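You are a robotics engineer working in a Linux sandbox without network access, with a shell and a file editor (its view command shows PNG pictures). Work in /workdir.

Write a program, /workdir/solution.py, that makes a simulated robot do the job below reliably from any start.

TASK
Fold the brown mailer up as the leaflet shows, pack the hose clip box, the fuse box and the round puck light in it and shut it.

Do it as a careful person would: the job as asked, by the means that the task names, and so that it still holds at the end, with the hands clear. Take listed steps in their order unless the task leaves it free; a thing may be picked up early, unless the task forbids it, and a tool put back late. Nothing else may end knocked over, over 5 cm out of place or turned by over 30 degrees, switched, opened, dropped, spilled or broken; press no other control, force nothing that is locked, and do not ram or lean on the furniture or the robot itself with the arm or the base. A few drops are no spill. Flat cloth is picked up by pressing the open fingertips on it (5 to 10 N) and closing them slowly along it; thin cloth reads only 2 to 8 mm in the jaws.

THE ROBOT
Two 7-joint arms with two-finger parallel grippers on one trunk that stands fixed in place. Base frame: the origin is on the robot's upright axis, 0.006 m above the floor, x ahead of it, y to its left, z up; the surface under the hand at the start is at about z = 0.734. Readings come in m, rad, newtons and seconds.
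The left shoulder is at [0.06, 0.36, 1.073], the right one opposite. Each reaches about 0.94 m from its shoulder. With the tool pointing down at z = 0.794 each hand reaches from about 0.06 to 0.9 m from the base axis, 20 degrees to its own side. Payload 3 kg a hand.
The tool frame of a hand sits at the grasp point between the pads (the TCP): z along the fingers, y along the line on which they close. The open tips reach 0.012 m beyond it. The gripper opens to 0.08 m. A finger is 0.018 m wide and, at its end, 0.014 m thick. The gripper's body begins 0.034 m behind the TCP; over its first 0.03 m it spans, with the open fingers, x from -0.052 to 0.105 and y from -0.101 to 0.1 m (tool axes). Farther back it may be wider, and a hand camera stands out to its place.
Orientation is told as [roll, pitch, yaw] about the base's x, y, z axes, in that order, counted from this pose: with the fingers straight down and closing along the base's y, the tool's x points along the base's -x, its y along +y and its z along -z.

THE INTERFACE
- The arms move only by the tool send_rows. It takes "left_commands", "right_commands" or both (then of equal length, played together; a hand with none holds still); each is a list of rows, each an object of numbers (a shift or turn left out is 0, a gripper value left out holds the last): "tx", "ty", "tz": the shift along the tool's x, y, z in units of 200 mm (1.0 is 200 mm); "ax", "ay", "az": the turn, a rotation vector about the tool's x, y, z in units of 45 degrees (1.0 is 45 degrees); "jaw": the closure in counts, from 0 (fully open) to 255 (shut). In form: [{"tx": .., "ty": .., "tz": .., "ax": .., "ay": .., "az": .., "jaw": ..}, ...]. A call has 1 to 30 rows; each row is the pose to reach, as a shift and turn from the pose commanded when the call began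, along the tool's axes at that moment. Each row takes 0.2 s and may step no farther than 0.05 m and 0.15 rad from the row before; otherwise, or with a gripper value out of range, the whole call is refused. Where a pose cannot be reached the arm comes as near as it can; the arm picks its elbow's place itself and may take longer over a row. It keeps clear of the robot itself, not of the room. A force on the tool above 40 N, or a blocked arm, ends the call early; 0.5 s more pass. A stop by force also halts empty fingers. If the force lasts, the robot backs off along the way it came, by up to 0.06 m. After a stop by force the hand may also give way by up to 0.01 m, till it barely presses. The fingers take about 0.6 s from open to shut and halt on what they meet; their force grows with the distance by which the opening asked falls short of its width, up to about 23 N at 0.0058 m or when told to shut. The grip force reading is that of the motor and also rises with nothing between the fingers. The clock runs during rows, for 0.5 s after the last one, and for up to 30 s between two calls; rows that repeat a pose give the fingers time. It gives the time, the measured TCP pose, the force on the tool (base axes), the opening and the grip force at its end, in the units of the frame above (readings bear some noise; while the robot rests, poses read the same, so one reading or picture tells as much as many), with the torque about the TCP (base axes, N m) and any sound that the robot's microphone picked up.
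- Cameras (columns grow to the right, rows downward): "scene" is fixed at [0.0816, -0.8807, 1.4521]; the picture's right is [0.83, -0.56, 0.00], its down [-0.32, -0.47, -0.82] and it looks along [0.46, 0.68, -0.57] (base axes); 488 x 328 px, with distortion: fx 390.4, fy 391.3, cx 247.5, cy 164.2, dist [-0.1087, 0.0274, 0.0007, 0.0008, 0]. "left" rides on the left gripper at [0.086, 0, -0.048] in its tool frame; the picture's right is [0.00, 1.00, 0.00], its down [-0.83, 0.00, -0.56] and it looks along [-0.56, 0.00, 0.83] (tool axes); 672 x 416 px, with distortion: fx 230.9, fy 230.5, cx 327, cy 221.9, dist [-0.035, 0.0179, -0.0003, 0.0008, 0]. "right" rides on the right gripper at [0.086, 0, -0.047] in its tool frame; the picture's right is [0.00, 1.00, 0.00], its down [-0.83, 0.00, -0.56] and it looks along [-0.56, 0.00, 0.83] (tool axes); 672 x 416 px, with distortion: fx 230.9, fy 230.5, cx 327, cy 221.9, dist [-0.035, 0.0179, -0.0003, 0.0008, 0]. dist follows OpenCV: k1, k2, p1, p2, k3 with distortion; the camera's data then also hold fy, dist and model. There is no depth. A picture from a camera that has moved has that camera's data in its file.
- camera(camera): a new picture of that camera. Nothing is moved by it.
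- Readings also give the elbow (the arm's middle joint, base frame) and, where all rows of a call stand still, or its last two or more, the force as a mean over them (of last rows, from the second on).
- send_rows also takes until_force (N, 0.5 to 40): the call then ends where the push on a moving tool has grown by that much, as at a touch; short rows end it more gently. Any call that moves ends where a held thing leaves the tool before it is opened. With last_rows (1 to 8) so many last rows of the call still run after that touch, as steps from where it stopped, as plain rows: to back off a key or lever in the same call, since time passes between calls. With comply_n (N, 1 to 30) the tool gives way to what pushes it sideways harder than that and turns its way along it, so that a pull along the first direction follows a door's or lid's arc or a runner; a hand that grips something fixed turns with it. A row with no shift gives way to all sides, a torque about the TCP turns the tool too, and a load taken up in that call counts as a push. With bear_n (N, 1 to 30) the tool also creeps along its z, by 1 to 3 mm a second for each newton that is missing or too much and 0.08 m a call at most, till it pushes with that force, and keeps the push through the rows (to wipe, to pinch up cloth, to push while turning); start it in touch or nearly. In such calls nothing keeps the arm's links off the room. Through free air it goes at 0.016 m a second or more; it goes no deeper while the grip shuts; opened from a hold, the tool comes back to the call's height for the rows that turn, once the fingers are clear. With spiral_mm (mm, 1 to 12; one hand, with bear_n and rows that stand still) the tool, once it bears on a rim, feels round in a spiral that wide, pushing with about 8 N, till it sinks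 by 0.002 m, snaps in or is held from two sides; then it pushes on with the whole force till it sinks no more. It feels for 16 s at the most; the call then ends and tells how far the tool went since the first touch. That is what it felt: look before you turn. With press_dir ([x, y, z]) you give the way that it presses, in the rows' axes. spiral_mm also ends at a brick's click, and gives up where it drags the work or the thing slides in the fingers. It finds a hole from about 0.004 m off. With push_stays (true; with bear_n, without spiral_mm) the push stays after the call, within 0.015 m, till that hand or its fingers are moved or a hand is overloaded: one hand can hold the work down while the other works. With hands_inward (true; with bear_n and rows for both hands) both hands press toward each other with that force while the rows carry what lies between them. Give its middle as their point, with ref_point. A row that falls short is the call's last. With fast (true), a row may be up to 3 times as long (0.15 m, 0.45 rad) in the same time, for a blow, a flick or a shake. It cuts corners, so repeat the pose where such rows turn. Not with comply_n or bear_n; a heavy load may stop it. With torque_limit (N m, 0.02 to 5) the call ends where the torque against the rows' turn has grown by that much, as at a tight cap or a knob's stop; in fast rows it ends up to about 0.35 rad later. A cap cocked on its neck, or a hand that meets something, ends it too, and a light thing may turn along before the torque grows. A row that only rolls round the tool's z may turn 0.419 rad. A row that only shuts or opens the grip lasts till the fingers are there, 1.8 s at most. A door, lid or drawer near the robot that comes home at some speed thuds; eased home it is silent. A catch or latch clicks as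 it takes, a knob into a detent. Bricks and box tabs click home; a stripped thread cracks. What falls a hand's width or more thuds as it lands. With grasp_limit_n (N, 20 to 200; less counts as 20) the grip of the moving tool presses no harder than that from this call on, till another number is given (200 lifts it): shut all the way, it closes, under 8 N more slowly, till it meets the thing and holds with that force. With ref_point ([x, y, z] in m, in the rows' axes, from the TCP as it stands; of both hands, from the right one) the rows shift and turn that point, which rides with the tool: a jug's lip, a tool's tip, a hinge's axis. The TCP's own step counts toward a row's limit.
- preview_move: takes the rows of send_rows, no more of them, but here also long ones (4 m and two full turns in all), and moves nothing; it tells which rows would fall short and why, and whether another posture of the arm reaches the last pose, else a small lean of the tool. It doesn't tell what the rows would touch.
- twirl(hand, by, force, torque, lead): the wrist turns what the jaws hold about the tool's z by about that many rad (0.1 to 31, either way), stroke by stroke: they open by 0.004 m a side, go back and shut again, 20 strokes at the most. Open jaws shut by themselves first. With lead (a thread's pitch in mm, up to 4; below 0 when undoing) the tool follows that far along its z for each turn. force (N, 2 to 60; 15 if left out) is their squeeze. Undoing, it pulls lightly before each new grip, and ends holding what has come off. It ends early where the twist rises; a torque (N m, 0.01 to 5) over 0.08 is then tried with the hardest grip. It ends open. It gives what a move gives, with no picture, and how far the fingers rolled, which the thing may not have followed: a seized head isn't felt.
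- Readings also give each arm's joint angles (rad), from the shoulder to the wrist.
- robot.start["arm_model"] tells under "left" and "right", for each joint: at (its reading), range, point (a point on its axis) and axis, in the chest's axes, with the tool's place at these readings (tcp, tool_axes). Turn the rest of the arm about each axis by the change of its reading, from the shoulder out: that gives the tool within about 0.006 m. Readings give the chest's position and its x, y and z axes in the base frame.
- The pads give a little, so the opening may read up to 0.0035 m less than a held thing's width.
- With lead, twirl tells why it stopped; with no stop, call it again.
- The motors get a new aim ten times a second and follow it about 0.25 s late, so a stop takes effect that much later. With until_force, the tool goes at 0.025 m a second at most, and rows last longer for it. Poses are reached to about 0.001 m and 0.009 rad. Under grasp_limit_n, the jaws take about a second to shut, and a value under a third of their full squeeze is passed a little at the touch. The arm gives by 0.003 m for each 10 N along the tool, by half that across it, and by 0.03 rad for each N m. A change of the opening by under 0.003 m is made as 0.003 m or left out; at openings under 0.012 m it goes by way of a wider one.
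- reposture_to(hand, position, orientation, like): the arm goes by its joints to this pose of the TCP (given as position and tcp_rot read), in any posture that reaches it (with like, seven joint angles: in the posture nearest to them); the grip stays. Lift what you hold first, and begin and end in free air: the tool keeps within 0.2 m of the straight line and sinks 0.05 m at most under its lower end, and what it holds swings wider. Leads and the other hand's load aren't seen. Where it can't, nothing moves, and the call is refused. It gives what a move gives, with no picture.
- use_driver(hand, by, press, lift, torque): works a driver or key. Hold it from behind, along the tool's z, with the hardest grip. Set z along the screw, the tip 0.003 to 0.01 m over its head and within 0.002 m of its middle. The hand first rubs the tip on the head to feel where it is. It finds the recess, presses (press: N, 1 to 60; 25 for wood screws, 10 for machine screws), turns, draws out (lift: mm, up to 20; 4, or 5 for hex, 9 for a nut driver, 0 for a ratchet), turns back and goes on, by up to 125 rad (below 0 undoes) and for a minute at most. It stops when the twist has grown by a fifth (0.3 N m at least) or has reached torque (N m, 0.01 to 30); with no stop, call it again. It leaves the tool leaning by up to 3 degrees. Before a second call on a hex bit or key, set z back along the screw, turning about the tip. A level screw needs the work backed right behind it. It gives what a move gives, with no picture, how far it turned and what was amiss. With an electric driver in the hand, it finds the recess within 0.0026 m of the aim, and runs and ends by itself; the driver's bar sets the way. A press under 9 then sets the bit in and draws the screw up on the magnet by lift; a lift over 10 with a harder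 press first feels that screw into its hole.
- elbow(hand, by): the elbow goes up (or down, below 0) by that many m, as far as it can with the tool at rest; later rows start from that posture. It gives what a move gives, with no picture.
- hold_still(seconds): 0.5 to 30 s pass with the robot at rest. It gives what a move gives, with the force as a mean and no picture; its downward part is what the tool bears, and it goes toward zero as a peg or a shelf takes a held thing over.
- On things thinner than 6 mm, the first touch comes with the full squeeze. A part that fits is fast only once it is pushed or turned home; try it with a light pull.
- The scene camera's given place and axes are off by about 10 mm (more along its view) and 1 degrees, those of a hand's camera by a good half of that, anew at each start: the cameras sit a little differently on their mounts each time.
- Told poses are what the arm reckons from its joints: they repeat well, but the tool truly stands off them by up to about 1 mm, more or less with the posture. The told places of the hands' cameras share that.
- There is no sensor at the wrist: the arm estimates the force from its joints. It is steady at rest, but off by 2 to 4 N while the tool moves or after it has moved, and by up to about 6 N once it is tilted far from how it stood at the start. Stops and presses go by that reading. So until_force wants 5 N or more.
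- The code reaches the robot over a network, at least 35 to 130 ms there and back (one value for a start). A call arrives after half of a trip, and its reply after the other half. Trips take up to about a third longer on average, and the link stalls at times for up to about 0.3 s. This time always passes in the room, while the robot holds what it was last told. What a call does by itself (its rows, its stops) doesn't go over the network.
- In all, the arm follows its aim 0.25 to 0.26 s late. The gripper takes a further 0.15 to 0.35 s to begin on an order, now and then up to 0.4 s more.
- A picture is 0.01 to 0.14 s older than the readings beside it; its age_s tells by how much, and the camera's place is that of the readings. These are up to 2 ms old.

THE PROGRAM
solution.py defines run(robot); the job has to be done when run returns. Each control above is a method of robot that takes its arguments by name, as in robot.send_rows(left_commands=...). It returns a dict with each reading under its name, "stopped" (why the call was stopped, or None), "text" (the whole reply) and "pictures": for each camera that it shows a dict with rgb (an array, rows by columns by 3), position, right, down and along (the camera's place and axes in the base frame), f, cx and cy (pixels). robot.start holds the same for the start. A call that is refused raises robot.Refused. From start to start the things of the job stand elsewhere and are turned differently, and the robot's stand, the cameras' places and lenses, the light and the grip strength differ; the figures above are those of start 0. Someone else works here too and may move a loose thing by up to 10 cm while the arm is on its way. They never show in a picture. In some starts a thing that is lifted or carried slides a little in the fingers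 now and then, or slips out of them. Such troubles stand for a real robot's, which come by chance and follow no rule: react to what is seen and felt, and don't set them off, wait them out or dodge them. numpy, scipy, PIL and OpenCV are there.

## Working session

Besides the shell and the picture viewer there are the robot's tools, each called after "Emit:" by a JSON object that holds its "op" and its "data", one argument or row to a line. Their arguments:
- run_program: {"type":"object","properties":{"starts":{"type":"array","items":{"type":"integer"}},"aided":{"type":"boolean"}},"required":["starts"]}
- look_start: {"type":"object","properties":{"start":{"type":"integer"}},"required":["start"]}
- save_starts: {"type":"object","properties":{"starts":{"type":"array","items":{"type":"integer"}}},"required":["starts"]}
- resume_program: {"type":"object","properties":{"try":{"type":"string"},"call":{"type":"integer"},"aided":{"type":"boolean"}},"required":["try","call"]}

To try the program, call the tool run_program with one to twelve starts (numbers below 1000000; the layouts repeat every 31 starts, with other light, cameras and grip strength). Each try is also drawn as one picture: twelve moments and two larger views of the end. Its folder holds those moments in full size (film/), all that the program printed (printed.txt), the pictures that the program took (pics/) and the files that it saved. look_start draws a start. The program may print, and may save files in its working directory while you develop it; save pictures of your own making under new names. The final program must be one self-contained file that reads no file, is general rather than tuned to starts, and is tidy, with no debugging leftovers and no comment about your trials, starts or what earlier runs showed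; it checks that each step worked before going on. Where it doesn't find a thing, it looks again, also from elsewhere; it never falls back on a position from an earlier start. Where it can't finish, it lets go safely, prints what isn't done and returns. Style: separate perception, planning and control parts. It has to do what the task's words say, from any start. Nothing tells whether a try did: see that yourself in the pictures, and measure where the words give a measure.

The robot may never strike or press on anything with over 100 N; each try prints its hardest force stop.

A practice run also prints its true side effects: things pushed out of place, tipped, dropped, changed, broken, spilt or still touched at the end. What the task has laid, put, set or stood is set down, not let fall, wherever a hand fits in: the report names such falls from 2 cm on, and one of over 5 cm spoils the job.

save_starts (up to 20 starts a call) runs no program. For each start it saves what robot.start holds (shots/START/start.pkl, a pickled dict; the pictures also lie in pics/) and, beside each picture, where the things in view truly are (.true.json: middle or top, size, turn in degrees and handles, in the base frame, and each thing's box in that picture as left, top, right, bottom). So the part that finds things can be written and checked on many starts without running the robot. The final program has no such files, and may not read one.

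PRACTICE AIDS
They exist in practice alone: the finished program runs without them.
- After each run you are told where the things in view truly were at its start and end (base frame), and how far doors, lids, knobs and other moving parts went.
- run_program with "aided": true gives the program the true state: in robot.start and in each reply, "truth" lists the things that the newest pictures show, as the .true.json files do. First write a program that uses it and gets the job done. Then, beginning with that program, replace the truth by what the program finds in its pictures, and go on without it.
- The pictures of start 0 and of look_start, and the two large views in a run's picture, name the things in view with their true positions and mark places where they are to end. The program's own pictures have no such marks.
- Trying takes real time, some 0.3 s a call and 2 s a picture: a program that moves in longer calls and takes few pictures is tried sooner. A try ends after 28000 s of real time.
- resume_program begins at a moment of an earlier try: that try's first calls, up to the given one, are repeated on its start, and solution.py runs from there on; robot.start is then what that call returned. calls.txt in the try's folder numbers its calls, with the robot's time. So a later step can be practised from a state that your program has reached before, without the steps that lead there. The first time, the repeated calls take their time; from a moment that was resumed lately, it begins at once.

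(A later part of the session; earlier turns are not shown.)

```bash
    return put((-9, gap / 2, TIP), point, attitude(yaw, max(0, lean_u - 0.8 * (88 - back)), lean_v), gap)


def back_ear(bend, back):
    return fork(bend, back, 100, [[-10, 20, 40, 55, 70, 90, 110, 150],
                                  [-96, -85, -70, -50, -28, -5, 0, 0],
                                  [1, 1, 1, 3, 5, 8, 12, 19],
                                  [-25, -25, -22, -18, -12, -8, -6, -6],
                                  [46, 46, 46, 46, 44, 42, 42, 43],
                                  [21, 21, 27, 33, 41, 46, 47, 47],
                                  [64, 45, 26, 26, 26, 26, 26, 26]])


def wing(bend):
    return fork(bend, 89, 92, [[-10, 20, 40, 55, 70, 90, 110, 135, 162],
                               [-96, -85, -70, -50, -28, -5, 0, 0, 0],
                               [-1, -1, -1, 1, 4, 7, 12, 18, 29],
                               [-28, -28, -26, -22, -15, -8, -6, -6, -6],
                               [48, 48, 48, 48, 48, 48, 48, 48, 49],
                               [144, 144, 148, 152, 154, 154, 152, 148, 144],
                               [40, 32, 24, 24, 24, 24, 24, 24, 24]])


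def front_ear(bend):
    """The shut fingers behind the front ear: with one corner up to 90 degrees, then with the other."""
    radius, (c, s) = np.interp(bend, [0, 90, 90.1, 130], [46, 55, 38, 48]), heading(bend)
    point = (-64 + radius * s - CARD / 2 * c, 100 + radius * c + CARD / 2 * s, 42)
    return put((-9 if bend <= 90 else 9, -FINGER, TIP), point, attitude(), 0)


class SideWall:
    """The inner wall is bent up first; a fingertip on it then rolls the whole side over the ears."""

    GAP = 56
    SPOT = (0, -GAP / 2 - FINGER, TIP)

    @classmethod
    def at(cls, point, u=-31):
        return put(cls.SPOT, (u, point[0], max(point[1], 0)), attitude(), cls.GAP)

    @classmethod
    def edge(cls, angle, radius, rise=0):
        return cls.at((175, rise) + radius * heading(angle))

    @classmethod
    def face(cls, outer, top, inner, along):
        return cls.at(flank(outer, top, inner, along), u=-12)

    @staticmethod
    def astride(gap, v=None, z=42):
        return Pose((-12, min(100, 105 - gap / 2) if v is None else v, z), attitude(), gap)


class Lid:
    """The hand that bends the tuck and steers it in behind the front wall, and the one that backs the box."""

    CREASE = 192.7  # the tuck's crease, along back wall and lid

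    @staticmethod
    def point(lid, tuck, along, rise=0):
        u, z = spine(89.5, lid, tuck, along)
        return vec(u, 0, z + rise)

    @classmethod
    def palm(cls, tuck, rise=0):
        return put((0, -29, -34), cls.point(0, tuck, 255, rise), attitude(-90, max(0, tuck - 85)), OPEN)

    @classmethod
    def front_tip(cls, lid, tuck, lean=-10, gap=OPEN, rise=0):
        outer = FINGER if lid + tuck - lean < 90 else 0
        target = cls.point(lid, tuck, cls.CREASE + 35 + outer, rise)
        return put((0, -gap / 2 - outer, TIP), target, attitude(-90, lean), gap)

    @classmethod
    def both_tips(cls, lid, tuck):
        front, rear = cls.point(lid, tuck, cls.CREASE + 35), cls.point(lid, tuck, cls.CREASE - 38)
        du, _, dz = rear - front
        return put((0, 0, TIP), (front + rear) / 2, attitude(-90, math.degrees(math.atan2(dz, du))), math.hypot(du, dz))

    @classmethod
    def rear_tip(cls, lid, lean, gap=58):
        return put((0, gap / 2, TIP), cls.point(lid, 0, cls.CREASE - 38), attitude(-90, lean), gap)

    @staticmethod
    def backstop(u, z=45):
        return put((-9, 0, TIP), (u, 0, z), attitude(180, -38), OPEN)


GRIP_HEIGHT = 10  # of the fingertips over a thing's bottom
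# Each thing's place across the box, and the lean with which the hand's body fits between the side walls.
SLOTS = {HOSE_CLIPS: (-50, -15), PUCK: (49, 15), FUSES: (-3, 0)}


def slot_pose(thing):
    v, lean = SLOTS[thing]
    upright, tilted = abs(heading(lean))
    z = CARD + 1 + GRIP_HEIGHT * upright + thing.width / 2 * tilted if lean else 26.5
    return put((0, 0, TIP), (0, v, z), attitude(0, 0, lean), None)


E
cat > src/d_control.py <<'E'
# ======================================================================================================
# Control: waypoints to rows
# ======================================================================================================


class Setback(Exception):
    """Something did not go as planned."""


class Link:
    """The robot's interface, in mm and with poses in the base frame."""

    def __init__(self, robot):
        self.robot, self.reply = robot, robot.start
        self.aim = {side: self.pose(side) for side in HANDS}
        self.clicks = 0

    def pose(self, side):
        axes = Rotation.from_euler("xyz", self.reply[f"{side}_tcp_rot"]).as_matrix() @ FINGERS_DOWN
        return Pose(1000 * vec(*self.reply[f"{side}_position"]), axes, 1000 * self.reply[f"{side}_finger_gap"])

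    def take(self, reply):
        self.reply = reply
        self.clicks += str(reply.get("heard", "")).count("click")

    def settle(self, side):
        """Count further moves from where the hand is measured to be."""
        self.aim[side] = self.pose(side)

    def view(self, side, mount):
        return View(side, self.robot.camera(camera=side)["pictures"][side], mount, finger_solids(self.pose(side)))

    def wait(self, seconds):
        self.take(self.robot.hold_still(seconds=seconds))

    def right_elbow(self, side):
        """Bring the elbow back over the line from shoulder to hand."""
        joints = self.reply[f"{side}_joint angles"]
        x, y = self.pose(side).place[:2] - SHOULDER[side]
        inward = -SIGN[side] * math.atan2(y, x)
        if abs(joints[0] - inward) < 0.15:
            return
        try:
            self.take(self.robot.reposture_to(
                hand=side, position=list(self.reply[f"{side}_position"]), orientation=list(self.reply[f"{side}_tcp_rot"]),
                like=[inward, float(joints[1]), 0.0, *map(float, joints[3:])]))
            self.settle(side)
        except self.robot.Refused:
            pass

    def _steps(self, paths, step):
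        """Cut the hands' paths, leg by leg together, into poses a row apart."""
        last, steps = {side: self.aim[side] for side in paths}, {side: [] for side in paths}
        for leg in zip(*paths.values()):
            ends = {side: Pose(last[side].place if end.place is None else end.place,
                               last[side].axes if end.axes is None else end.axes, end.gap) for side, end in zip(paths, leg)}
            turns = {side: Rotation.from_matrix(last[side].axes.T @ ends[side].axes).as_rotvec() for side in paths}
            count = max(max(np.linalg.norm(ends[side].place - last[side].place) / step,
                            np.linalg.norm(turns[side]) / 0.14, 1) for side in paths)
            for side, part in itertools.product(paths, np.linspace(0, 1, math.ceil(count) + 1)[1:]):
                place = last[side].place + part * (ends[side].place - last[side].place)
                axes = last[side].axes @ Rotation.from_rotvec(part * turns[side]).as_matrix()
                steps[side].append(Pose(place, axes, ends[side].gap))
            last = ends
        return steps

    def _row(self, side, pose):
        start = self.aim[side]
        shift = (pose.place - start.place) @ start.axes / 200
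        twist = Rotation.from_matrix(start.axes.T @ pose.axes).as_rotvec() / math.radians(45)
        row = dict(zip(("tx", "ty", "tz", "ax", "ay", "az"), map(float, (*shift, *twist))))
        return row if pose.gap is None else {**row, "jaw": float(np.clip(255 * (1 - pose.gap / OPEN), 0, 255))}

    def play(self, paths, step=40, rest=0, **options):
        """Follow the paths at step mm a row. Gives None, or why it ended early: "touch" or "lost"."""
        steps = {side: poses + poses[-1:] * rest for side, poses in self._steps(paths, step).items()}
        for first in range(0, len(next(iter(steps.values()))), 30):
            batch = {side: poses[first:first + 30] for side, poses in steps.items()}
            rows = {f"{side}_commands": [self._row(side, pose) for pose in poses] for side, poses in batch.items()}
            try:
                self.take(self.robot.send_rows(**rows, **options))
            except self.robot.Refused as refusal:
                raise Setback(f"a move was refused: {refusal}") from refusal
            stopped = self.reply["stopped"]
            astray = any(np.linalg.norm(self.pose(side).place - poses[-1].place) > 20 for side, poses in batch.items())
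            for side, poses in batch.items():
                self.aim[side] = self.pose(side) if stopped or astray else poses[-1]
            if stopped and "held thing" in stopped:
                return "lost"
            if stopped and "as was asked" in stopped:
                return "touch"
            if stopped or astray:
                raise Setback(stopped or "a hand fell short of its aim")
        return None


class Hand:
    """One hand, led in a frame on the table. Mirrored, the right hand follows paths planned for the left."""

    def __init__(self, link, side, frame, mirrored=False):
        self.link, self.side, self.frame = link, side, frame
        self.flip = MIRROR if mirrored else np.eye(3)
        self.level = 0  # by how much the table is felt to lie higher, where the hand works

    def to_base(self, pose):
        place = None if pose.place is None else self.frame.outward(self.flip @ pose.place + (0, 0, self.level))
        return Pose(place, None if pose.axes is None else self.frame.axes @ self.flip @ pose.axes @ self.flip, pose.gap)

    def from_base(self, pose):
        place = self.flip @ self.frame.inward(pose.place) - (0, 0, self.level)
        return Pose(place, self.flip @ self.frame.axes.T @ pose.axes @ self.flip, pose.gap)

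    @property
    def pose(self):
        return self.from_base(self.link.pose(self.side))

    @property
    def aim(self):
        return self.from_base(self.link.aim[self.side])

    def follow(self, path, step, **options):
        return self.link.play({self.side: [self.to_base(pose) for pose in path]}, step, **options)

    def travel(self, *path, step=40):
        """Move through free air."""
        self.follow(path, step, rest=1)
        self.link.settle(self.side)

    def cruise_path(self, pose):
        """Base-frame waypoints at cruising height to above the pose, turning the way the wrist can."""
        def yaw(axes):
            middle = -82 * SIGN[self.side]
            return middle + wrap(math.degrees(math.atan2(-axes[1, 0], -axes[0, 0])) - middle)
        start, end = self.link.aim[self.side], self.to_base(pose._replace(place=(*pose.place[:2], CRUISE)))
        halfway = vec(*(0.7 * start.place + 0.3 * end.place)[:2], end.place[2])
        return [Pose(halfway, attitude((yaw(start.axes) + yaw(end.axes)) / 2), pose.gap), end]

    def approach(self, *path):
        """From cruising height, come down from straight above the first waypoint."""
        self.travel(*map(self.from_base, self.cruise_path(path[0])), *path)

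    def rise(self, height, step=15):
        self.follow([Pose(self.aim.place + (0, 0, height))], step)
        self.link.settle(self.side)

    def creep(self, *path, force=10):
        """Move slowly where nothing should be in the way."""
        if self.follow(path, 5, until_force=force) == "touch":
            raise Setback(f"the {self.side} hand met something")

    def set_gap(self, gap, rest=4, **options):
        self.follow([Pose(gap=gap)], 1, rest=rest, **options)

    def bear(self, force, rest=10, **options):
        self.follow([Pose()], 1, rest=rest, bear_n=force, **options)
        self.link.settle(self.side)

    def bear_down(self, force):
        """Keep pressing straight down while the other hand works."""
        self.bear(force, push_stays=True, press_dir=[float(part) for part in -self.link.aim[self.side].axes[2]])

    def feel_level(self, spot, depth=10):
        """Go down till a spot of the fingers touches, and give its height."""
        if self.follow([Pose(self.aim.place - (0, 0, depth))], 0.7, until_force=5) != "touch":
            raise Setback(f"the {self.side} hand felt no table")
        return (self.pose.place + self.pose.axes @ spot)[2]

    def find_table(self, spot):
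        level = self.feel_level(spot)
        if level > 2.8:
            raise Setback(f"the {self.side} hand touched down above the table")
        self.level += level


E
cat > src/e_job.py <<'E'
# ======================================================================================================
# The job: each step is looked at, done, and looked at again
# ======================================================================================================

TRIES = 4
# creases: the angles that the step aims at; done: whether what was last seen and heard is good enough.
Step = namedtuple("Step", "name site act creases done")


class Job:
    def __init__(self, robot):
        self.link, self.scene = Link(robot), Scene()
        self.views = []  # the latest look from above
        self.latched = set()

    def steps(self):
        steps = [
            Step("raise the front wall", FRONT_SITE, self.raise_front_wall, {"front wall": 85},
                 lambda: self.bent("front wall", 72)),
            Step("ease the tuck's crease", BACK_SITE, self.ease_tuck, {"tuck": 20}, lambda: self.bent("tuck", 13)),
            Step("raise the back wall", BACK_SITE, self.raise_back_wall, {"back wall": 86, "lid": 0, "tuck": 21},
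                 lambda: self.bent("back wall", 62)),
        ]
        for side in HANDS:
            ears = {f"{side} back ear": 88, f"{side} front ear": 88}
            walls = {f"{side} outer wall": 90, f"{side} wall top": 89, f"{side} inner wall": 91}
            steps += [
                Step(f"fold in the {side} ears", SIDE_SITE[side], partial(self.fold_ears, side), {**ears, "back wall": 80},
                     lambda ears=ears: all(self.bent(ear, 75) for ear in ears)),
                Step("set the back wall upright", SIDE_SITE[side], partial(self.nudge_back_wall, side), {"back wall": 86},
                     lambda: self.bent("back wall", 80)),
                Step(f"roll in the {side} wall", SIDE_SITE[side], partial(self.roll_side, side, walls), walls,
                     lambda side=side: side in self.latched and self.bent(f"{side} outer wall", 82)),
            ]
        steps += [Step(f"pack the {thing.name}", BOX_SITE, partial(self.pack, thing), {}, partial(self.is_packed, thing))
                  for thing in THINGS]
        steps += [Step(f"fold the {side} wing", BOX_SITE, partial(self.fold_wing, side), {f"{side} wing": 92, "tuck": 14},
                       partial(self.bent, f"{side} wing", 84)) for side in HANDS]
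        return steps + [
            Step("fold the tuck", SHUT_SITE, self.fold_tuck, {"tuck": 52}, lambda: self.bent("tuck", 40)),
            Step("shut the lid", SHUT_SITE, self.shut_lid, {"lid": 90, "tuck": 90}, lambda: self.bent("lid", 86)),
        ]

    def bent(self, crease, least):
        return self.scene.mailer[crease] >= least

    def perform(self, step):
        for _ in range(TRIES):
            if step.done():
                return
            try:
                self.bring_to(step.site)
                step.act()
            except Setback as setback:
                print(f"While trying to {step.name}: {setback}")
            self.look(step.creases)
        if not step.done():
            raise Setback(f"could not {step.name}")

    # ---- Hands ----

    def hands(self, worker=LEFT):
        """The working hand and its helper, in the mailer's frame."""
        frame = Frame.of(self.scene.mailer)
        return [Hand(self.link, side, frame, mirrored=worker == RIGHT) for side in (worker, OTHER[worker])]

    def table_hand(self, side):
        """A hand in the base frame, with heights counted from the table."""
        return Hand(self.link, side, Frame(z=self.scene.mailer["z"] if self.scene.mailer else TABLE_HEIGHT))

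    def move_pair(self, x, y, apart_by, yaw, lean):
        """Both hands at cruising height, on either side of a point and turned alike."""
        self.link.play({side: self.table_hand(side).cruise_path(Pose((x, y + s * apart_by / 2), attitude(s * yaw, lean), OPEN))
                        for side, s in SIGN.items()}, rest=2)
        for side in HANDS:
            self.link.settle(side)

    def standby_pose(self, side):
        y = np.clip(self.scene.mailer["y"], -150, 200) if self.scene.mailer else 0
        return Pose((480, y + 310 * SIGN[side], CRUISE), attitude(-45 * SIGN[side], -10), OPEN)

    def stand_by(self):
        """Both hands from over the mailer to their own sides, with the elbows up."""
        self.link.play({side: [self.table_hand(side).to_base(self.standby_pose(side))] for side in HANDS})
        for side in HANDS:
            self.link.right_elbow(side)

    def withdraw(self):
        """Let go and take the hands up and aside, the higher one first."""
        for hand in sorted(map(self.table_hand, HANDS), key=lambda hand: -hand.pose.place[2]):
            for _ in range(TRIES):
                try:
                    if hand.pose.place[2] < CRUISE - 30:
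                        hand.follow([Pose(hand.aim.place + (0, 0, 9), gap=max(hand.pose.gap, 45))], 9, rest=2)
                        hand.travel(Pose((*hand.aim.place[:2], CRUISE)), step=30)
                        hand.approach(self.standby_pose(hand.side))
                    break
                except Setback as setback:
                    print(f"While withdrawing: {setback}")

    # ---- Looking ----

    def view(self, side):
        return self.link.view(side, self.scene.mounts[side])

    def view_pair(self, *pose):
        self.move_pair(*pose)
        return [self.view(side) for side in HANDS]

    def survey(self):
        """Find the blank, feel the table's height, and work out how the cameras sit and where there is room."""
        self.link.play({side: [Pose(vec(*self.link.aim[side].place[:2], TABLE_HEIGHT + CRUISE))] for side in HANDS})
        for x in (500, 560, 450, 500):
            views = self.view_pair(x, 0, 560, 0, 15) + self.view_pair(x, 0, 560, 0, -20)
            if not self.scene.find_blank(views):
                continue
            hub = spread_over([place_of(self.scene.mailer)], [HUB])[0, 0]
            self.stand_by()
            hand = self.table_hand(LEFT if hub[1] > 0 else RIGHT)
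            hand.approach(Pose((*hub, 35), attitude(-45 * SIGN[hand.side]), 0))
            self.scene.mailer["z"] += hand.feel_level((0, 0, TIP), 40) - CARD
            self.withdraw()
            for pose in ((hub[0] + 30, hub[1], 440, -160, 0), (*hub, 400, -90, 0), (max(hub[0], 480), hub[1], 300, 0, -25)):
                views += self.view_pair(*pose)
            if self.scene.calibrate(views, self.scene.mailer, 0.1):
                self.scene.table, self.views = Table(views, self.scene.mailer), views[-2:]
                return
        raise Setback("could not find the flat mailer")

    def look(self, hoped=None):
        """Take the hands off and find the mailer from above."""
        self.withdraw()
        x, y, _ = place_of(self.scene.mailer)
        x += -50 if self.bent("back wall", 45) else 50
        for pose in ((max(x, 440), y, 300, 0, -25), (max(x, 440), y, 440, -70, 0), (500, 0, 560, 0, -20)):
            self.views = self.view_pair(*pose)
            if self.scene.locate_mailer(self.views, hoped):
                return
        raise Setback("lost sight of the mailer")

    def confirm(self, side):
        """See with a hand that stands by that the mailer still lies where it was."""
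        known = self.scene.mailer
        found = self.scene.locate_mailer([self.view(side)])
        seen, self.scene.mailer = self.scene.mailer, known
        if found and apart(known, seen) > 8:
            raise Setback("the mailer has moved")

    def things_on_table(self):
        seen = {thing: self.scene.locate_thing(thing, self.views) for thing in THINGS}
        return {thing: state for thing, state in seen.items() if state and not self.in_box(state)}

    def in_box(self, state):
        u, v, _ = Frame.of(self.scene.mailer).inward(Frame.of(state).origin)
        return abs(u) < 55 and abs(v) < 90

    def is_packed(self, thing):
        state = self.scene.locate_thing(thing, self.views, CARD)
        return bool(state) and self.in_box(state)

    def search(self, thing):
        state = self.scene.locate_thing(thing, self.views)
        for pose in ((480, 0, 800, 0, -25), (560, 0, 700, 0, 0), (600, 0, 400, -90, 0)):
            state = state or self.scene.locate_thing(thing, self.view_pair(*pose))
        if not state:
            raise Setback(f"the {thing.name} is not to be seen")
        return state

    # ---- Holding and moving the mailer ----

    def pin(self, helper, pose):
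        """Press the flat card on the table."""
        helper.approach(pose._replace(place=vec(*pose.place) + (0, 0, 30)))
        helper.creep(pose)
        helper.bear(20, push_stays=True)
        self.confirm(OTHER[helper.side])

    def grip_card(self, helper, above, path):
        helper.approach(*above)
        helper.creep(*path)
        helper.set_gap(0, grasp_limit_n=200)
        if not 1.5 < helper.pose.gap < 6:
            raise Setback("the grip missed the card")
        self.confirm(OTHER[helper.side])

    def grip_front_wall(self, helper, v=78, lean=-15):
        axes, top = attitude(-90, 0, lean), -65 - 40 * heading(self.scene.mailer["front wall"])[0]
        self.grip_card(helper, [Pose((-90, v - lean, 135), axes, 50), Pose((top, v - 0.7 * lean, 95))], [Pose((-65, v, 54))])

    @staticmethod
    def leave_front_wall(helper):
        helper.follow([Pose(helper.aim.place + (0, 0, 9), gap=45)], 9, rest=3)
        helper.travel(Pose(helper.aim.place + (0, 0, 50)), Pose(helper.aim.place + (-30, 0, 80)), step=20)

    def bring_to(self, site):
        """Slide the mailer to where the step can be done, after setting aside what lies in the way."""
        table = self.scene.table
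        for _ in range(14):
            mailer = self.scene.mailer
            present = place_of(mailer)
            goal = site.choose(table, present)
            route = present[None] if goal is present else plan_slide(table, mailer, goal)
            zone = zone_of(mailer, route, site)
            clearance = Table.distances(~zone)
            in_the_way = [thing for thing, state in self.things_on_table().items()
                          if Table.read(clearance, rim(thing.solids(state)[0], 10)).min() < 12]
            self.stand_by()
            if in_the_way:
                self.set_aside(in_the_way[0], zone, SITES[SITES.index(site):])
            elif goal is present:
                return
            elif self.bent("front wall", 60):
                self.slide_by_wall(route)
            else:
                self.slide_flat(route)
            self.look()
        raise Setback("the mailer did not get to its place")

    def slide_flat(self, route):
        """Both hands press on the blank and take it along the route, as far as a sixth of a turn."""
        route = route[abs(route[:, 2] - route[0, 2]) <= 62]
        across = -(route[0, 2] + route[-1, 2]) / 2
        spots = {side: Pose((*(HUB + 130 * heading(across + 90 * s)), TIP + CARD), attitude(across - 90 * s), 0)
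                 for side, s in SIGN.items()}

        def paths(places, rise=0):
            frames = [Frame(*place, self.scene.mailer["z"] + rise) for place in places]
            return {side: [Hand(self.link, side, frame).to_base(spot) for frame in frames] for side, spot in spots.items()}

        self.link.play(paths(route[:1], CRUISE - 20))
        self.link.play(paths(route[:1], 30))
        if self.link.play(paths(route[:1], 4), 5, until_force=10):
            raise Setback("something lies on the blank")
        self.link.play({side: [Pose()] for side in HANDS}, rest=8, bear_n=10)
        for first in range(0, len(route), 12):
            for side in HANDS:
                self.link.settle(side)
            self.link.play(paths(route[first:first + 12]), 12, bear_n=10)

    def slide_by_wall(self, route):
        turning = abs(route[-1, 2] - route[0, 2]) > 30 or route[0, 2] > 45
        side = LEFT if turning or route[:, 1].mean() > 0 else RIGHT
        hand = self.hands(side)[0]
        self.grip_front_wall(hand, 25, 0)
        grip = hand.aim._replace(gap=None)
        path = [Hand(self.link, side, Frame(*place, self.scene.mailer["z"]), side == RIGHT).to_base(grip) for place in route]
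        if self.link.play({side: path}, 10):
            raise Setback("the mailer slipped from the fingers")
        hand.frame = Frame(*route[-1], self.scene.mailer["z"])
        self.leave_front_wall(hand)

    # ---- Folding the box ----

    def raise_front_wall(self):
        worker, helper = self.hands(LEFT if self.scene.mailer["y"] < 60 else RIGHT)
        self.pin(helper, FrontWall.HOLD)
        worker.approach(Pose((-150, 170, 260), attitude(-45), OPEN), FrontWall.at(0, 77, rise=110), FrontWall.at(0, 77, rise=30))
        worker.creep(FrontWall.at(0, 77, rise=5))
        worker.find_table(FrontWall.SPOT)
        if not self.bent("front wall", 15):
            worker.follow([FrontWall.at(0, 61.5)], 1.2)
            worker.follow(FrontWall.lift() + [FrontWall.at(40, 80)], 4)
        worker.follow([FrontWall.at(8, 80, 92), FrontWall.at(15, 67, 92, -15)], 30)
        worker.follow(FrontWall.overfold(), 10)
        self.link.wait(6)
        worker.follow(FrontWall.leave(), 15)

    def ease_tuck(self):
        worker, helper = self.hands()
        self.pin(helper, BackWall.HOLD_LID)
        worker.travel(Pose((250, 240, 150), attitude(-90), 0), BackWall.at((328, 80), 150), BackWall.tuck_edge(0, 71, 30))
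        worker.creep(BackWall.tuck_edge(0, 71, 5))
        worker.find_table(BackWall.SPOT)
        worker.follow([BackWall.tuck_edge(0, 57)], 1.5)
        worker.follow([BackWall.tuck_edge(a, 57) for a in range(3, 52, 3)] + [BackWall.tuck_edge(40, 80)], 4)
        worker.travel(Pose((300, 200, 150)), Pose((200, 260, 200)))

    def raise_back_wall(self):
        worker, helper = self.hands()
        self.pin(helper, BackWall.HOLD_SIDE)
        worker.travel(Pose((250, 240, 280), attitude(-90), 0), BackWall.at((326, 100), 100), BackWall.at((326, 30)))
        worker.creep(BackWall.at((324, 1.5)))
        worker.follow(BackWall.take_up(), 3)
        worker.follow(BackWall.raise_up(), 12)
        worker.follow([BackWall.over(135, 235, gap) for gap in range(10, 81, 10)], 3)
        worker.follow(BackWall.slide_down(), 8)
        worker.follow([BackWall.over(a, 54) for a in (140, 144, 149)], 3)
        self.link.wait(6)
        worker.follow([Pose((120, 20, 70)), Pose((200, 20, 150))], 15)

    def nudge_back_wall(self, side):
        worker, helper = self.hands(side)
        self.grip_front_wall(self.hands(helper.side)[0])
        helper.bear_down(15)
        behind = BackWall.nudge(self.scene.mailer["back wall"] - 10)
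        worker.approach(behind)
        worker.follow([BackWall.nudge(80, 0.6), BackWall.nudge(93, 1), BackWall.nudge(70)], 12)
        worker.travel(Pose((190, 40, 300)))

    def fold_ears(self, side):
        worker, helper = self.hands(side)
        self.grip_front_wall(self.hands(helper.side)[0])
        helper.bear_down(15)
        if not self.bent(f"{side} back ear", 75):
            # Until one side is latched, the push on the ear tips the back wall outward.
            back = self.scene.mailer["back wall"]
            tipped = [88] * 3 if self.latched else [back - 2, min(back, 76), min(back, 66)]
            start = back_ear(-19, tipped[0])
            worker.approach(start._replace(place=start.place + (-40, 90, 90)), Pose(start.place + (0, 50, 0)))
            worker.creep(start)
            worker.follow([back_ear(a, np.interp(a, [0, 90, 150], tipped)) for a in range(-10, 151, 10)], 12)
            self.link.wait(5)
            worker.follow([back_ear(a, tipped[-1]) for a in (130, 110, 90, 80)], 15)
            worker.rise(40)
            worker.travel(Pose((-20, 130, 110), attitude(), 0))
        else:
            worker.approach(Pose((-60, 170, 110), attitude(), 0))
        if not self.bent(f"{side} front ear", 75):
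            start = front_ear(-25)
            worker.travel(Pose(start.place + (0, 0, 40)))
            worker.creep(start)
            worker.follow([front_ear(a) for a in (*range(-20, 91, 10), *range(92, 153, 10))], 12)
            self.link.wait(5)
            worker.follow([front_ear(a) for a in (140, 120, 100, 92, 90, 75)], 15)

    def roll_side(self, side, walls):
        worker, helper = self.hands(side)
        self.grip_front_wall(self.hands(helper.side)[0])
        helper.bear_down(15)
        worker.approach(SideWall.at((259, 30)))
        worker.creep(SideWall.at((259, 5)))
        worker.find_table(SideWall.SPOT)
        if not self.bent(f"{side} inner wall", 12):
            worker.follow([SideWall.edge(0, 67)], 1.5)
            worker.follow([SideWall.edge(a, 67 + a / 25) for a in range(3, 49, 3)], 4)
            worker.follow([SideWall.at(point) for point in ((240, 42), (254, 25), (254, 1))], 12)
        worker.follow([SideWall.edge(a, 69, -8) for a in range(8, 71, 6)], 8)
        worker.follow([SideWall.face(0, 8, a, along) for a, along in ((70, 60), (78, 54), (86, 47))], 6)
        worker.follow([SideWall.face(a, 9, 84, 47) for a in (*range(5, 46, 8), *range(50, 91, 8))], 12)
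        worker.follow([SideWall.face(90, 10, a, along) for a, along in ((95, 49), (105, 52), (115, 55), (124, 57))], 8)
        worker.follow([SideWall.astride(gap, z=43) for gap in (44, 38, 32, 26, 20, 14)], 40, rest=3)
        if self.latch(worker):
            self.latched.add(side)
            self.scene.mailer.update(walls)
        worker.set_gap(44)
        worker.rise(70)

    def latch(self, worker):
        """Square the wall's top under the palm, squeeze the tabs over their slots and press till they click."""
        before = self.link.clicks
        for _ in range(3):
            worker.follow([SideWall.astride(38, 99)], 40, rest=3)
            worker.bear(27, 20)
            worker.rise(13)
            if self.link.clicks >= before + 2:
                return True
            worker.follow([SideWall.astride(gap) for gap in (26, 18, 12, 0)], 40, rest=3)
            worker.set_gap(9.6, 5)
            worker.bear(22, 12)
            worker.set_gap(34)
            worker.bear(26, 12)
            worker.rise(16)
            if self.link.clicks >= before + 2:
                return True
        return False

    # ---- Packing ----

    def pick(self, thing, state):
        """Take a thing off the table; gives the hand, a little above where the thing lay."""
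        hand = self.table_hand(LEFT if state["y"] > self.scene.mailer["y"] else RIGHT)
        neighbours = [place_of(seen)[:2] for other, seen in self.things_on_table().items() if other != thing]

        def above(height):
            yaw = grip_yaw(self.scene.table, self.scene.mailer, thing, state, neighbours, hand.side)
            return Pose((state["x"], state["y"], height), attitude(yaw), OPEN)

        hover = above(120)
        hand.approach(hover)
        state = self.scene.locate_thing(thing, [self.view(hand.side)])
        if not state or np.linalg.norm(place_of(state)[:2] - hover.place[:2]) > 15:
            raise Setback(f"the {thing.name} is no longer where it was")
        yaw = math.degrees(math.atan2(-hover.axes[1, 0], -hover.axes[0, 0]))
        axes = attitude(yaw if thing.round else yaw + wrap(state["yaw"] - yaw, 180))
        hand.travel(Pose((state["x"], state["y"], 45), axes, thing.width + 24))
        hand.creep(Pose((state["x"], state["y"], TIP + GRIP_HEIGHT)), force=7)
        hand.set_gap(0, 1, grasp_limit_n=20)
        if not self.holds(hand, thing):
            hand.set_gap(OPEN)
            raise Setback(f"the grip missed the {thing.name}")
        return hand

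    @staticmethod
    def holds(hand, thing):
        return -8 < hand.pose.gap - thing.width < 3

    def carry(self, hand, thing, path, step=20, **options):
        ended = hand.follow(path, step, **options)
        if ended == "lost" or not self.holds(hand, thing):
            raise Setback(f"the {thing.name} slipped from the fingers")
        return ended

    def set_aside(self, thing, zone, sites):
        """Move a thing out of the zone, and clear of where the later steps will be done."""
        table, mailer, things = self.scene.table, self.scene.mailer, self.things_on_table()
        for site in sites:
            zone = zone | zone_of(mailer, site.choose(table)[None], site)
        hand = self.pick(thing, things.pop(thing))
        start = hand.aim.place
        spot = parking_place(table, zone, start[:2], [place_of(state)[:2] for state in things.values()], hand.side)
        self.carry(hand, thing, [Pose((*point, start[2] + 23)) for point in (start[:2], detour(table, start[:2], spot), spot)])
        self.carry(hand, thing, [Pose((*spot, start[2] + 0.5))], 4, until_force=7)
        hand.set_gap(thing.width + 24)

    def pack(self, thing):
        state = self.search(thing)
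        self.stand_by()
        picker = self.pick(thing, state)
        origin, frame = picker.aim._replace(gap=None), Frame.of(self.scene.mailer)
        hand, slot = Hand(self.link, picker.side, frame), slot_pose(thing)
        gate = Pose((-15, 240 * SIGN[hand.side], 105), attitude())
        via = detour(self.scene.table, origin.place[:2], hand.to_base(gate).place[:2])
        way = [Pose((*origin.place[:2], 50), origin.axes), Pose((*via, 70))]
        try:
            self.carry(picker, thing, way)
            self.carry(hand, thing, [gate])
            self.confirm(OTHER[hand.side])
        except Setback:
            if self.holds(picker, thing):
                self.carry(picker, thing, way[::-1])
                self.carry(picker, thing, [origin], 4, until_force=7)
                picker.set_gap(OPEN)
            raise
        above = vec(slot.place[0] - 8, 0.9 * slot.place[1], 110)
        self.carry(hand, thing, [Pose(above, slot.axes)])
        self.link.settle(hand.side)
        hand.follow([slot], 5, until_force=8)
        hand.follow([Pose(hand.aim.place - (0, 2 * np.sign(SLOTS[thing][1]), 0), gap=thing.width + 7)], 5, rest=3)
        hand.travel(Pose(above + (-5, 0, 20), attitude()), step=15)
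        hand.travel(Pose(above + (-40, 0, 60)))

    # ---- Shutting ----

    def fold_wing(self, side):
        worker, helper = self.hands(side)
        axes = attitude(-90, 0, -28)
        self.grip_card(self.hands(helper.side)[0], [Pose((40, 200, 280), axes, 60), Pose((55, 130, 250))],
                       [Pose((55, 73, 226)), Pose((68, 73, 226), gap=30)])
        helper.bear_down(11)
        start = wing(-19)
        worker.approach(start._replace(place=start.place + (-20, 90, 60)), Pose(start.place + (0, 50, 20)))
        worker.creep(start)
        worker.follow([wing(a) for a in (*range(-10, 91, 10), *np.linspace(100, 162, 7))], 12)
        self.link.wait(5)
        worker.follow([wing(a) for a in (140, 120, 100, 90, 80)], 15)
        worker.travel(Pose(wing(80).place + (-45, 0, 20)), Pose((-40, 250, 240)))

    def fold_tuck(self):
        worker = self.hands()[1]
        now = self.scene.mailer["tuck"]
        worker.approach(Lid.palm(now, 25))
        worker.follow([Lid.palm(now, 3)] + [Lid.palm(a) for a in np.arange(now + 4, 41, 4)], 4)
        worker.follow([Lid.palm(a) for a in range(45, 106, 10)], 10)
        worker.follow([Lid.palm(a) for a in range(95, 44, -10)] + [Lid.palm(50, 60)], 15)

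    def shut_lid(self):
        helper, worker = self.hands()
        helper.approach(Lid.backstop(245, 115))
        worker.approach(Lid.front_tip(0, 50, rise=20))
        swing = [(0, 50), (2, 65), (5, 80), (10, 90), (16, 95), (22, 95), (28, 90), (34, 85),
                 (40, 82, -3, 72), (45, 78, 4, 66), (50, 75, 12, 60)]
        worker.follow([Lid.front_tip(*stage) for stage in swing], 8)
        helper.travel(Lid.backstop(110), Lid.backstop(85), step=20)
        helper.follow([Lid.backstop(65.8)], 3)
        worker.follow([Lid.front_tip(50, tuck, 14, gap) for tuck, gap in ((85, 56), (95, 52), (105, 48), (113, 44))], 4, rest=2)
        worker.follow([Lid.both_tips(lid, tuck) for lid, tuck in ((55, 113), (60, 113), (65, 113), (71, 110))], 5)
        worker.follow([Lid.rear_tip(71, lean, gap) for lean, gap in ((24, 48), (16, 54), (8, 58))], 3, rest=2)
        helper.travel(Lid.backstop(200, 100))
        worker.follow([Lid.rear_tip(80, 3), Lid.rear_tip(88, -3), Lid.rear_tip(91, -3)], 3, until_force=15)
        worker.bear(12)
        self.link.wait(6)
        worker.rise(40)


def run(robot):
    job = Job(robot)
    steps = job.steps()
    try:
        job.survey()
        while steps:
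            job.perform(steps[0])
            steps.pop(0)
        print("The mailer is folded, packed and shut.")
    except Setback as setback:
        print(f"Stopped: {setback}. Not done: {', '.join(step.name for step in steps)}.")
    job.withdraw()
E
sed -i 's/^from collections import namedtuple/from collections import namedtuple\nfrom functools import partial/' src/a_geometry.py
python3 - <<'E'
s=open('/workdir/src/b_perception.py').read()
s=s.replace('''        self.play = dict.fromkeys(PANELS, 0.5)  # by how much each crease may have moved unseen
''','''        self.latched = set()  # the sides whose tabs were heard to click
''').replace('''**self.play, **dict''','''**{name: self.play(name) for name in PANELS}, **dict''').replace('''    def locate_mailer(self''','''    def play(self, crease):
        """By how much a crease may have moved unseen: hardly, if its panel lies flat or is latched."""
        panel, raised = crease, False
        while panel != "base":
            panel, raised = PANELS[panel][0], raised or self.mailer[panel] > 5
        side = crease.split()[0]
        held = crease in ("front wall", "back wall") and self.latched or side in self.latched and "wing" not in crease
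        return 1.5 if held else 8 if raised else 0.5

    def locate_mailer(self''')
open('/workdir/src/b_perception.py','w').write(s)
s=open('/workdir/src/e_job.py').read()
s=s.replace("        self.latched = set()\n","").replace("self.latched","self.scene.latched")
open('/workdir/src/e_job.py','w').write(s)
E
cat > dev/shim.py <<'E'


# ---------------- development shim ----------------
import pickle, sys, base64, zlib, traceback, builtins
_LOG=open('out.txt','w')
def print(*a): _LOG.write(' '.join(map(str,a))+'\n'); _LOG.flush()
np.set_printoptions(precision=1,suppress=True,linewidth=200)
_SH={'front wall':'F','back wall':'B','lid':'lid','tuck flap':'tuck','tuck':'tuck'}
for _s in HANDS:
    for _a,_b in {'front ear':'fe','back ear':'be','outer wall':'o','wall top':'t','inner wall':'i','lid wing':'w','wing':'w'}.items(): _SH[_s+' '+_a]=_s[0].upper()+_b
class Spy:
    def __init__(s,robot,n):
        s.r=robot; s.start=robot.start; s.Refused=robot.Refused; s.n=n; s.truth={}; s.log=[]; s.job=None; s.ang={}; s.note(robot.start); s.pics={}; s.last=robot.start
    def note(s,r): s.truth={t['name']:t for t in r.get('truth',[])}
    def angles(s): return {_SH[n[13:]]:t['now'] for n,t in s.truth.items() if 'now' in t}
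    def merr(s):
        m=s.truth.get('brown mailer'); st=s.job.scene.mailer
        if not(m and st): return ''
        p=Frame.of(st).inward(1000*vec(*m['centre'])); return f'|M {p[0]:.0f} {p[1]:.0f} {p[2]-1.5:.0f} y{wrap(m["yaw"]+90-st["yaw"]):.0f}'+(f' t{m["tilt"]}' if m['tilt'] else '')+'|'
    def camera(s,camera):
        r=s.r.camera(camera=camera); s.n+=1; s.note(r); p=r['pictures'][camera]
        if p: s.pics[s.n]=(camera,{k:v for k,v in p.items() if k!='rgb'},tuple(s.job.link.pose(camera)) if camera!='scene' else None,s.truth)
        return r
    def __getattr__(s,name):
        def call(**kw):
            r=getattr(s.r,name)(**kw); s.n+=1; s.note(r); s.log.append({'n':s.n,**{k:v for k,v in r.items() if k!='pictures'}})
            f=sys._getframe(1); sub=''
            while f.f_back and not isinstance(f.f_locals.get('self'),Job): sub=f.f_code.co_name; f=f.f_back
            ex=[l.replace("the force on the tool changed by as much as was asked; the commanded pose now lies on the row's line, as far along as the tool got",'TOUCH').replace('; the commanded pose is now the measured one','').replace('out of reach, approached as far as the arm can','SHORT') for l in r['text'].split('\n') if l and not l.startswith(('t:','left_','right_','chest','left joints','right joints','stops so far'))]
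            if f.f_code.co_name in('move_pair','stand_by','withdraw') and not ex: return r
            st=s.job.scene.mailer; F=Frame.of(st) if st else Frame(); o=f'[{s.n}] {f.f_code.co_name}+{f.f_lineno-f.f_code.co_firstlineno}.{sub}'
            for h in HANDS:
                if h+'_commands' in kw or name=='hold_still':
                    o+=' %s(%.0f %.0f %.1f) F(%.0f %.0f %.0f) g%.1f'%(h[0].upper(),*F.inward(1000*vec(*r[h+'_position'])),*(vec(*r.get(h+'_mean force',r[h+'_wrist_force']))@F.axes),r[h+'_finger_gap']*1000)
            a=s.angles(); ch={k:v for k,v in a.items() if abs(v-s.ang.get(k,0))>1.4}; s.ang.update(ch)
            print(o,s.merr(),*[f'{k}={v:.0f}' for k,v in sorted(ch.items())],*ex); return r
        return call
def run(robot):
    spy=Spy(robot,RESUME[0] if RESUME else 0); job=spy.job=Job(spy); steps=job.steps(); marks={}; fits=[]; first=0
    loc=Scene.locate_mailer; fo=fit_outline; lastfit=[None]
    def fit2(*a,**k): lastfit[0]=fo(*a,**k); return lastfit[0]
    globals()['fit_outline']=fit2
    def locate(self,views,hoped=None,**k):
        before=dict(self.mailer); ok=loc(self,views,hoped,**k); m=self.mailer; a={**spy.ang,**spy.angles()}; fits.append((spy.n,len(views),before,hoped,set(self.latched),a))
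        f=lastfit[0]
        print(f'  [{spy.n}] SEE{len(views)}','' if ok else 'FAILED',place_of(m),spy.merr(),f'{f.matched}/{f.share:.2f}' if f else '',*[f'{_SH[k]}={m[k]:.0f}'+(f'({a[_SH[k]]:.0f})' if _SH[k] in a else '') for k in PANELS if len(views)>1 and (k in (hoped or {}) or abs(m[k]-a.get(_SH[k],m[k]))>5)]); return ok
    Scene.locate_mailer=locate
    look=Job.look
    def mark(): marks[spy.n]=dict(step=cur[0],mailer=dict(job.scene.mailer),mounts=job.scene.mounts,latched=set(job.scene.latched),inside=np.int16(job.scene.table.inside),room=np.int16(np.clip(job.scene.table.room,-200,300)))
    cur=[0]
    try:
        if RESUME:
            S=pickle.loads(zlib.decompress(base64.b64decode(RESUME[1]))); first=S['step']; sc=job.scene; sc.mailer,sc.mounts,sc.latched=S['mailer'],S['mounts'],S['latched']
            sc.table=Table.__new__(Table); sc.table.inside,sc.table.room=np.float32(S['inside']),np.float32(S['room']); job.look()
        else:
            job.survey(); print('SURVEY',place_of(job.scene.mailer),round(job.scene.mailer['z'],1),spy.merr(),*job.scene.mounts.values(),'sites',*[s.choose(job.scene.table) for s in SITES])
        for i,step in list(enumerate(steps))[first:LAST+1]:
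            cur[0]=i; mark(); print(f'== {i} {step.name} @{spy.n}'); job.perform(step)
        print('FINISHED')
    except Setback as e: print('STOPPED',e)
    except Exception: print(traceback.format_exc())
    finally: pickle.dump(dict(log=spy.log,marks=marks,pics=spy.pics,fits=fits),open('log.pkl','wb'))
E
cat > mk.py <<'E'
#!/usr/bin/env python3
"""mk.py final | mk.py [last=N] [tries=N] [from=RUNDIRPREFIX:STEP]"""
import sys,glob,pickle,zlib,base64
src=''.join(open(f).read() for f in sorted(glob.glob('/workdir/src/*.py')))
if sys.argv[1:]!=['final']:
    o=dict(a.split('=') for a in sys.argv[1:]); R=None
    if 'from' in o:
        d,k=o['from'].split(':'); M=pickle.load(open(glob.glob(f'/workdir/runs/{d}')[0]+'/log.pkl','rb'))['marks']
        n=min(n for n in M if M[n]['step']>=int(k)); R=(n,base64.b64encode(zlib.compress(pickle.dumps(M[n]))).decode()); print('resume at call',n)
    src+=open('/workdir/dev/shim.py').read()+f"\nRESUME={R!r}\nLAST={o.get('last',99)}\nTRIES={o.get('tries',4)}\n"
open('/workdir/solution.py','w').write(src)
E
chmod +x mk.py; ./mk.py; python3 -c "import ast;ast.parse(open('/workdir/solution.py').read())"; wc -l src/*.py; python3 -m pyflakes solution.py 2>&1 | head
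```

```text
  156 src/a_geometry.py
  311 src/b_perception.py
  333 src/c_planning.py
  174 src/d_control.py
  495 src/e_job.py
 1469 total
python3.13: No module named pyflakes
```

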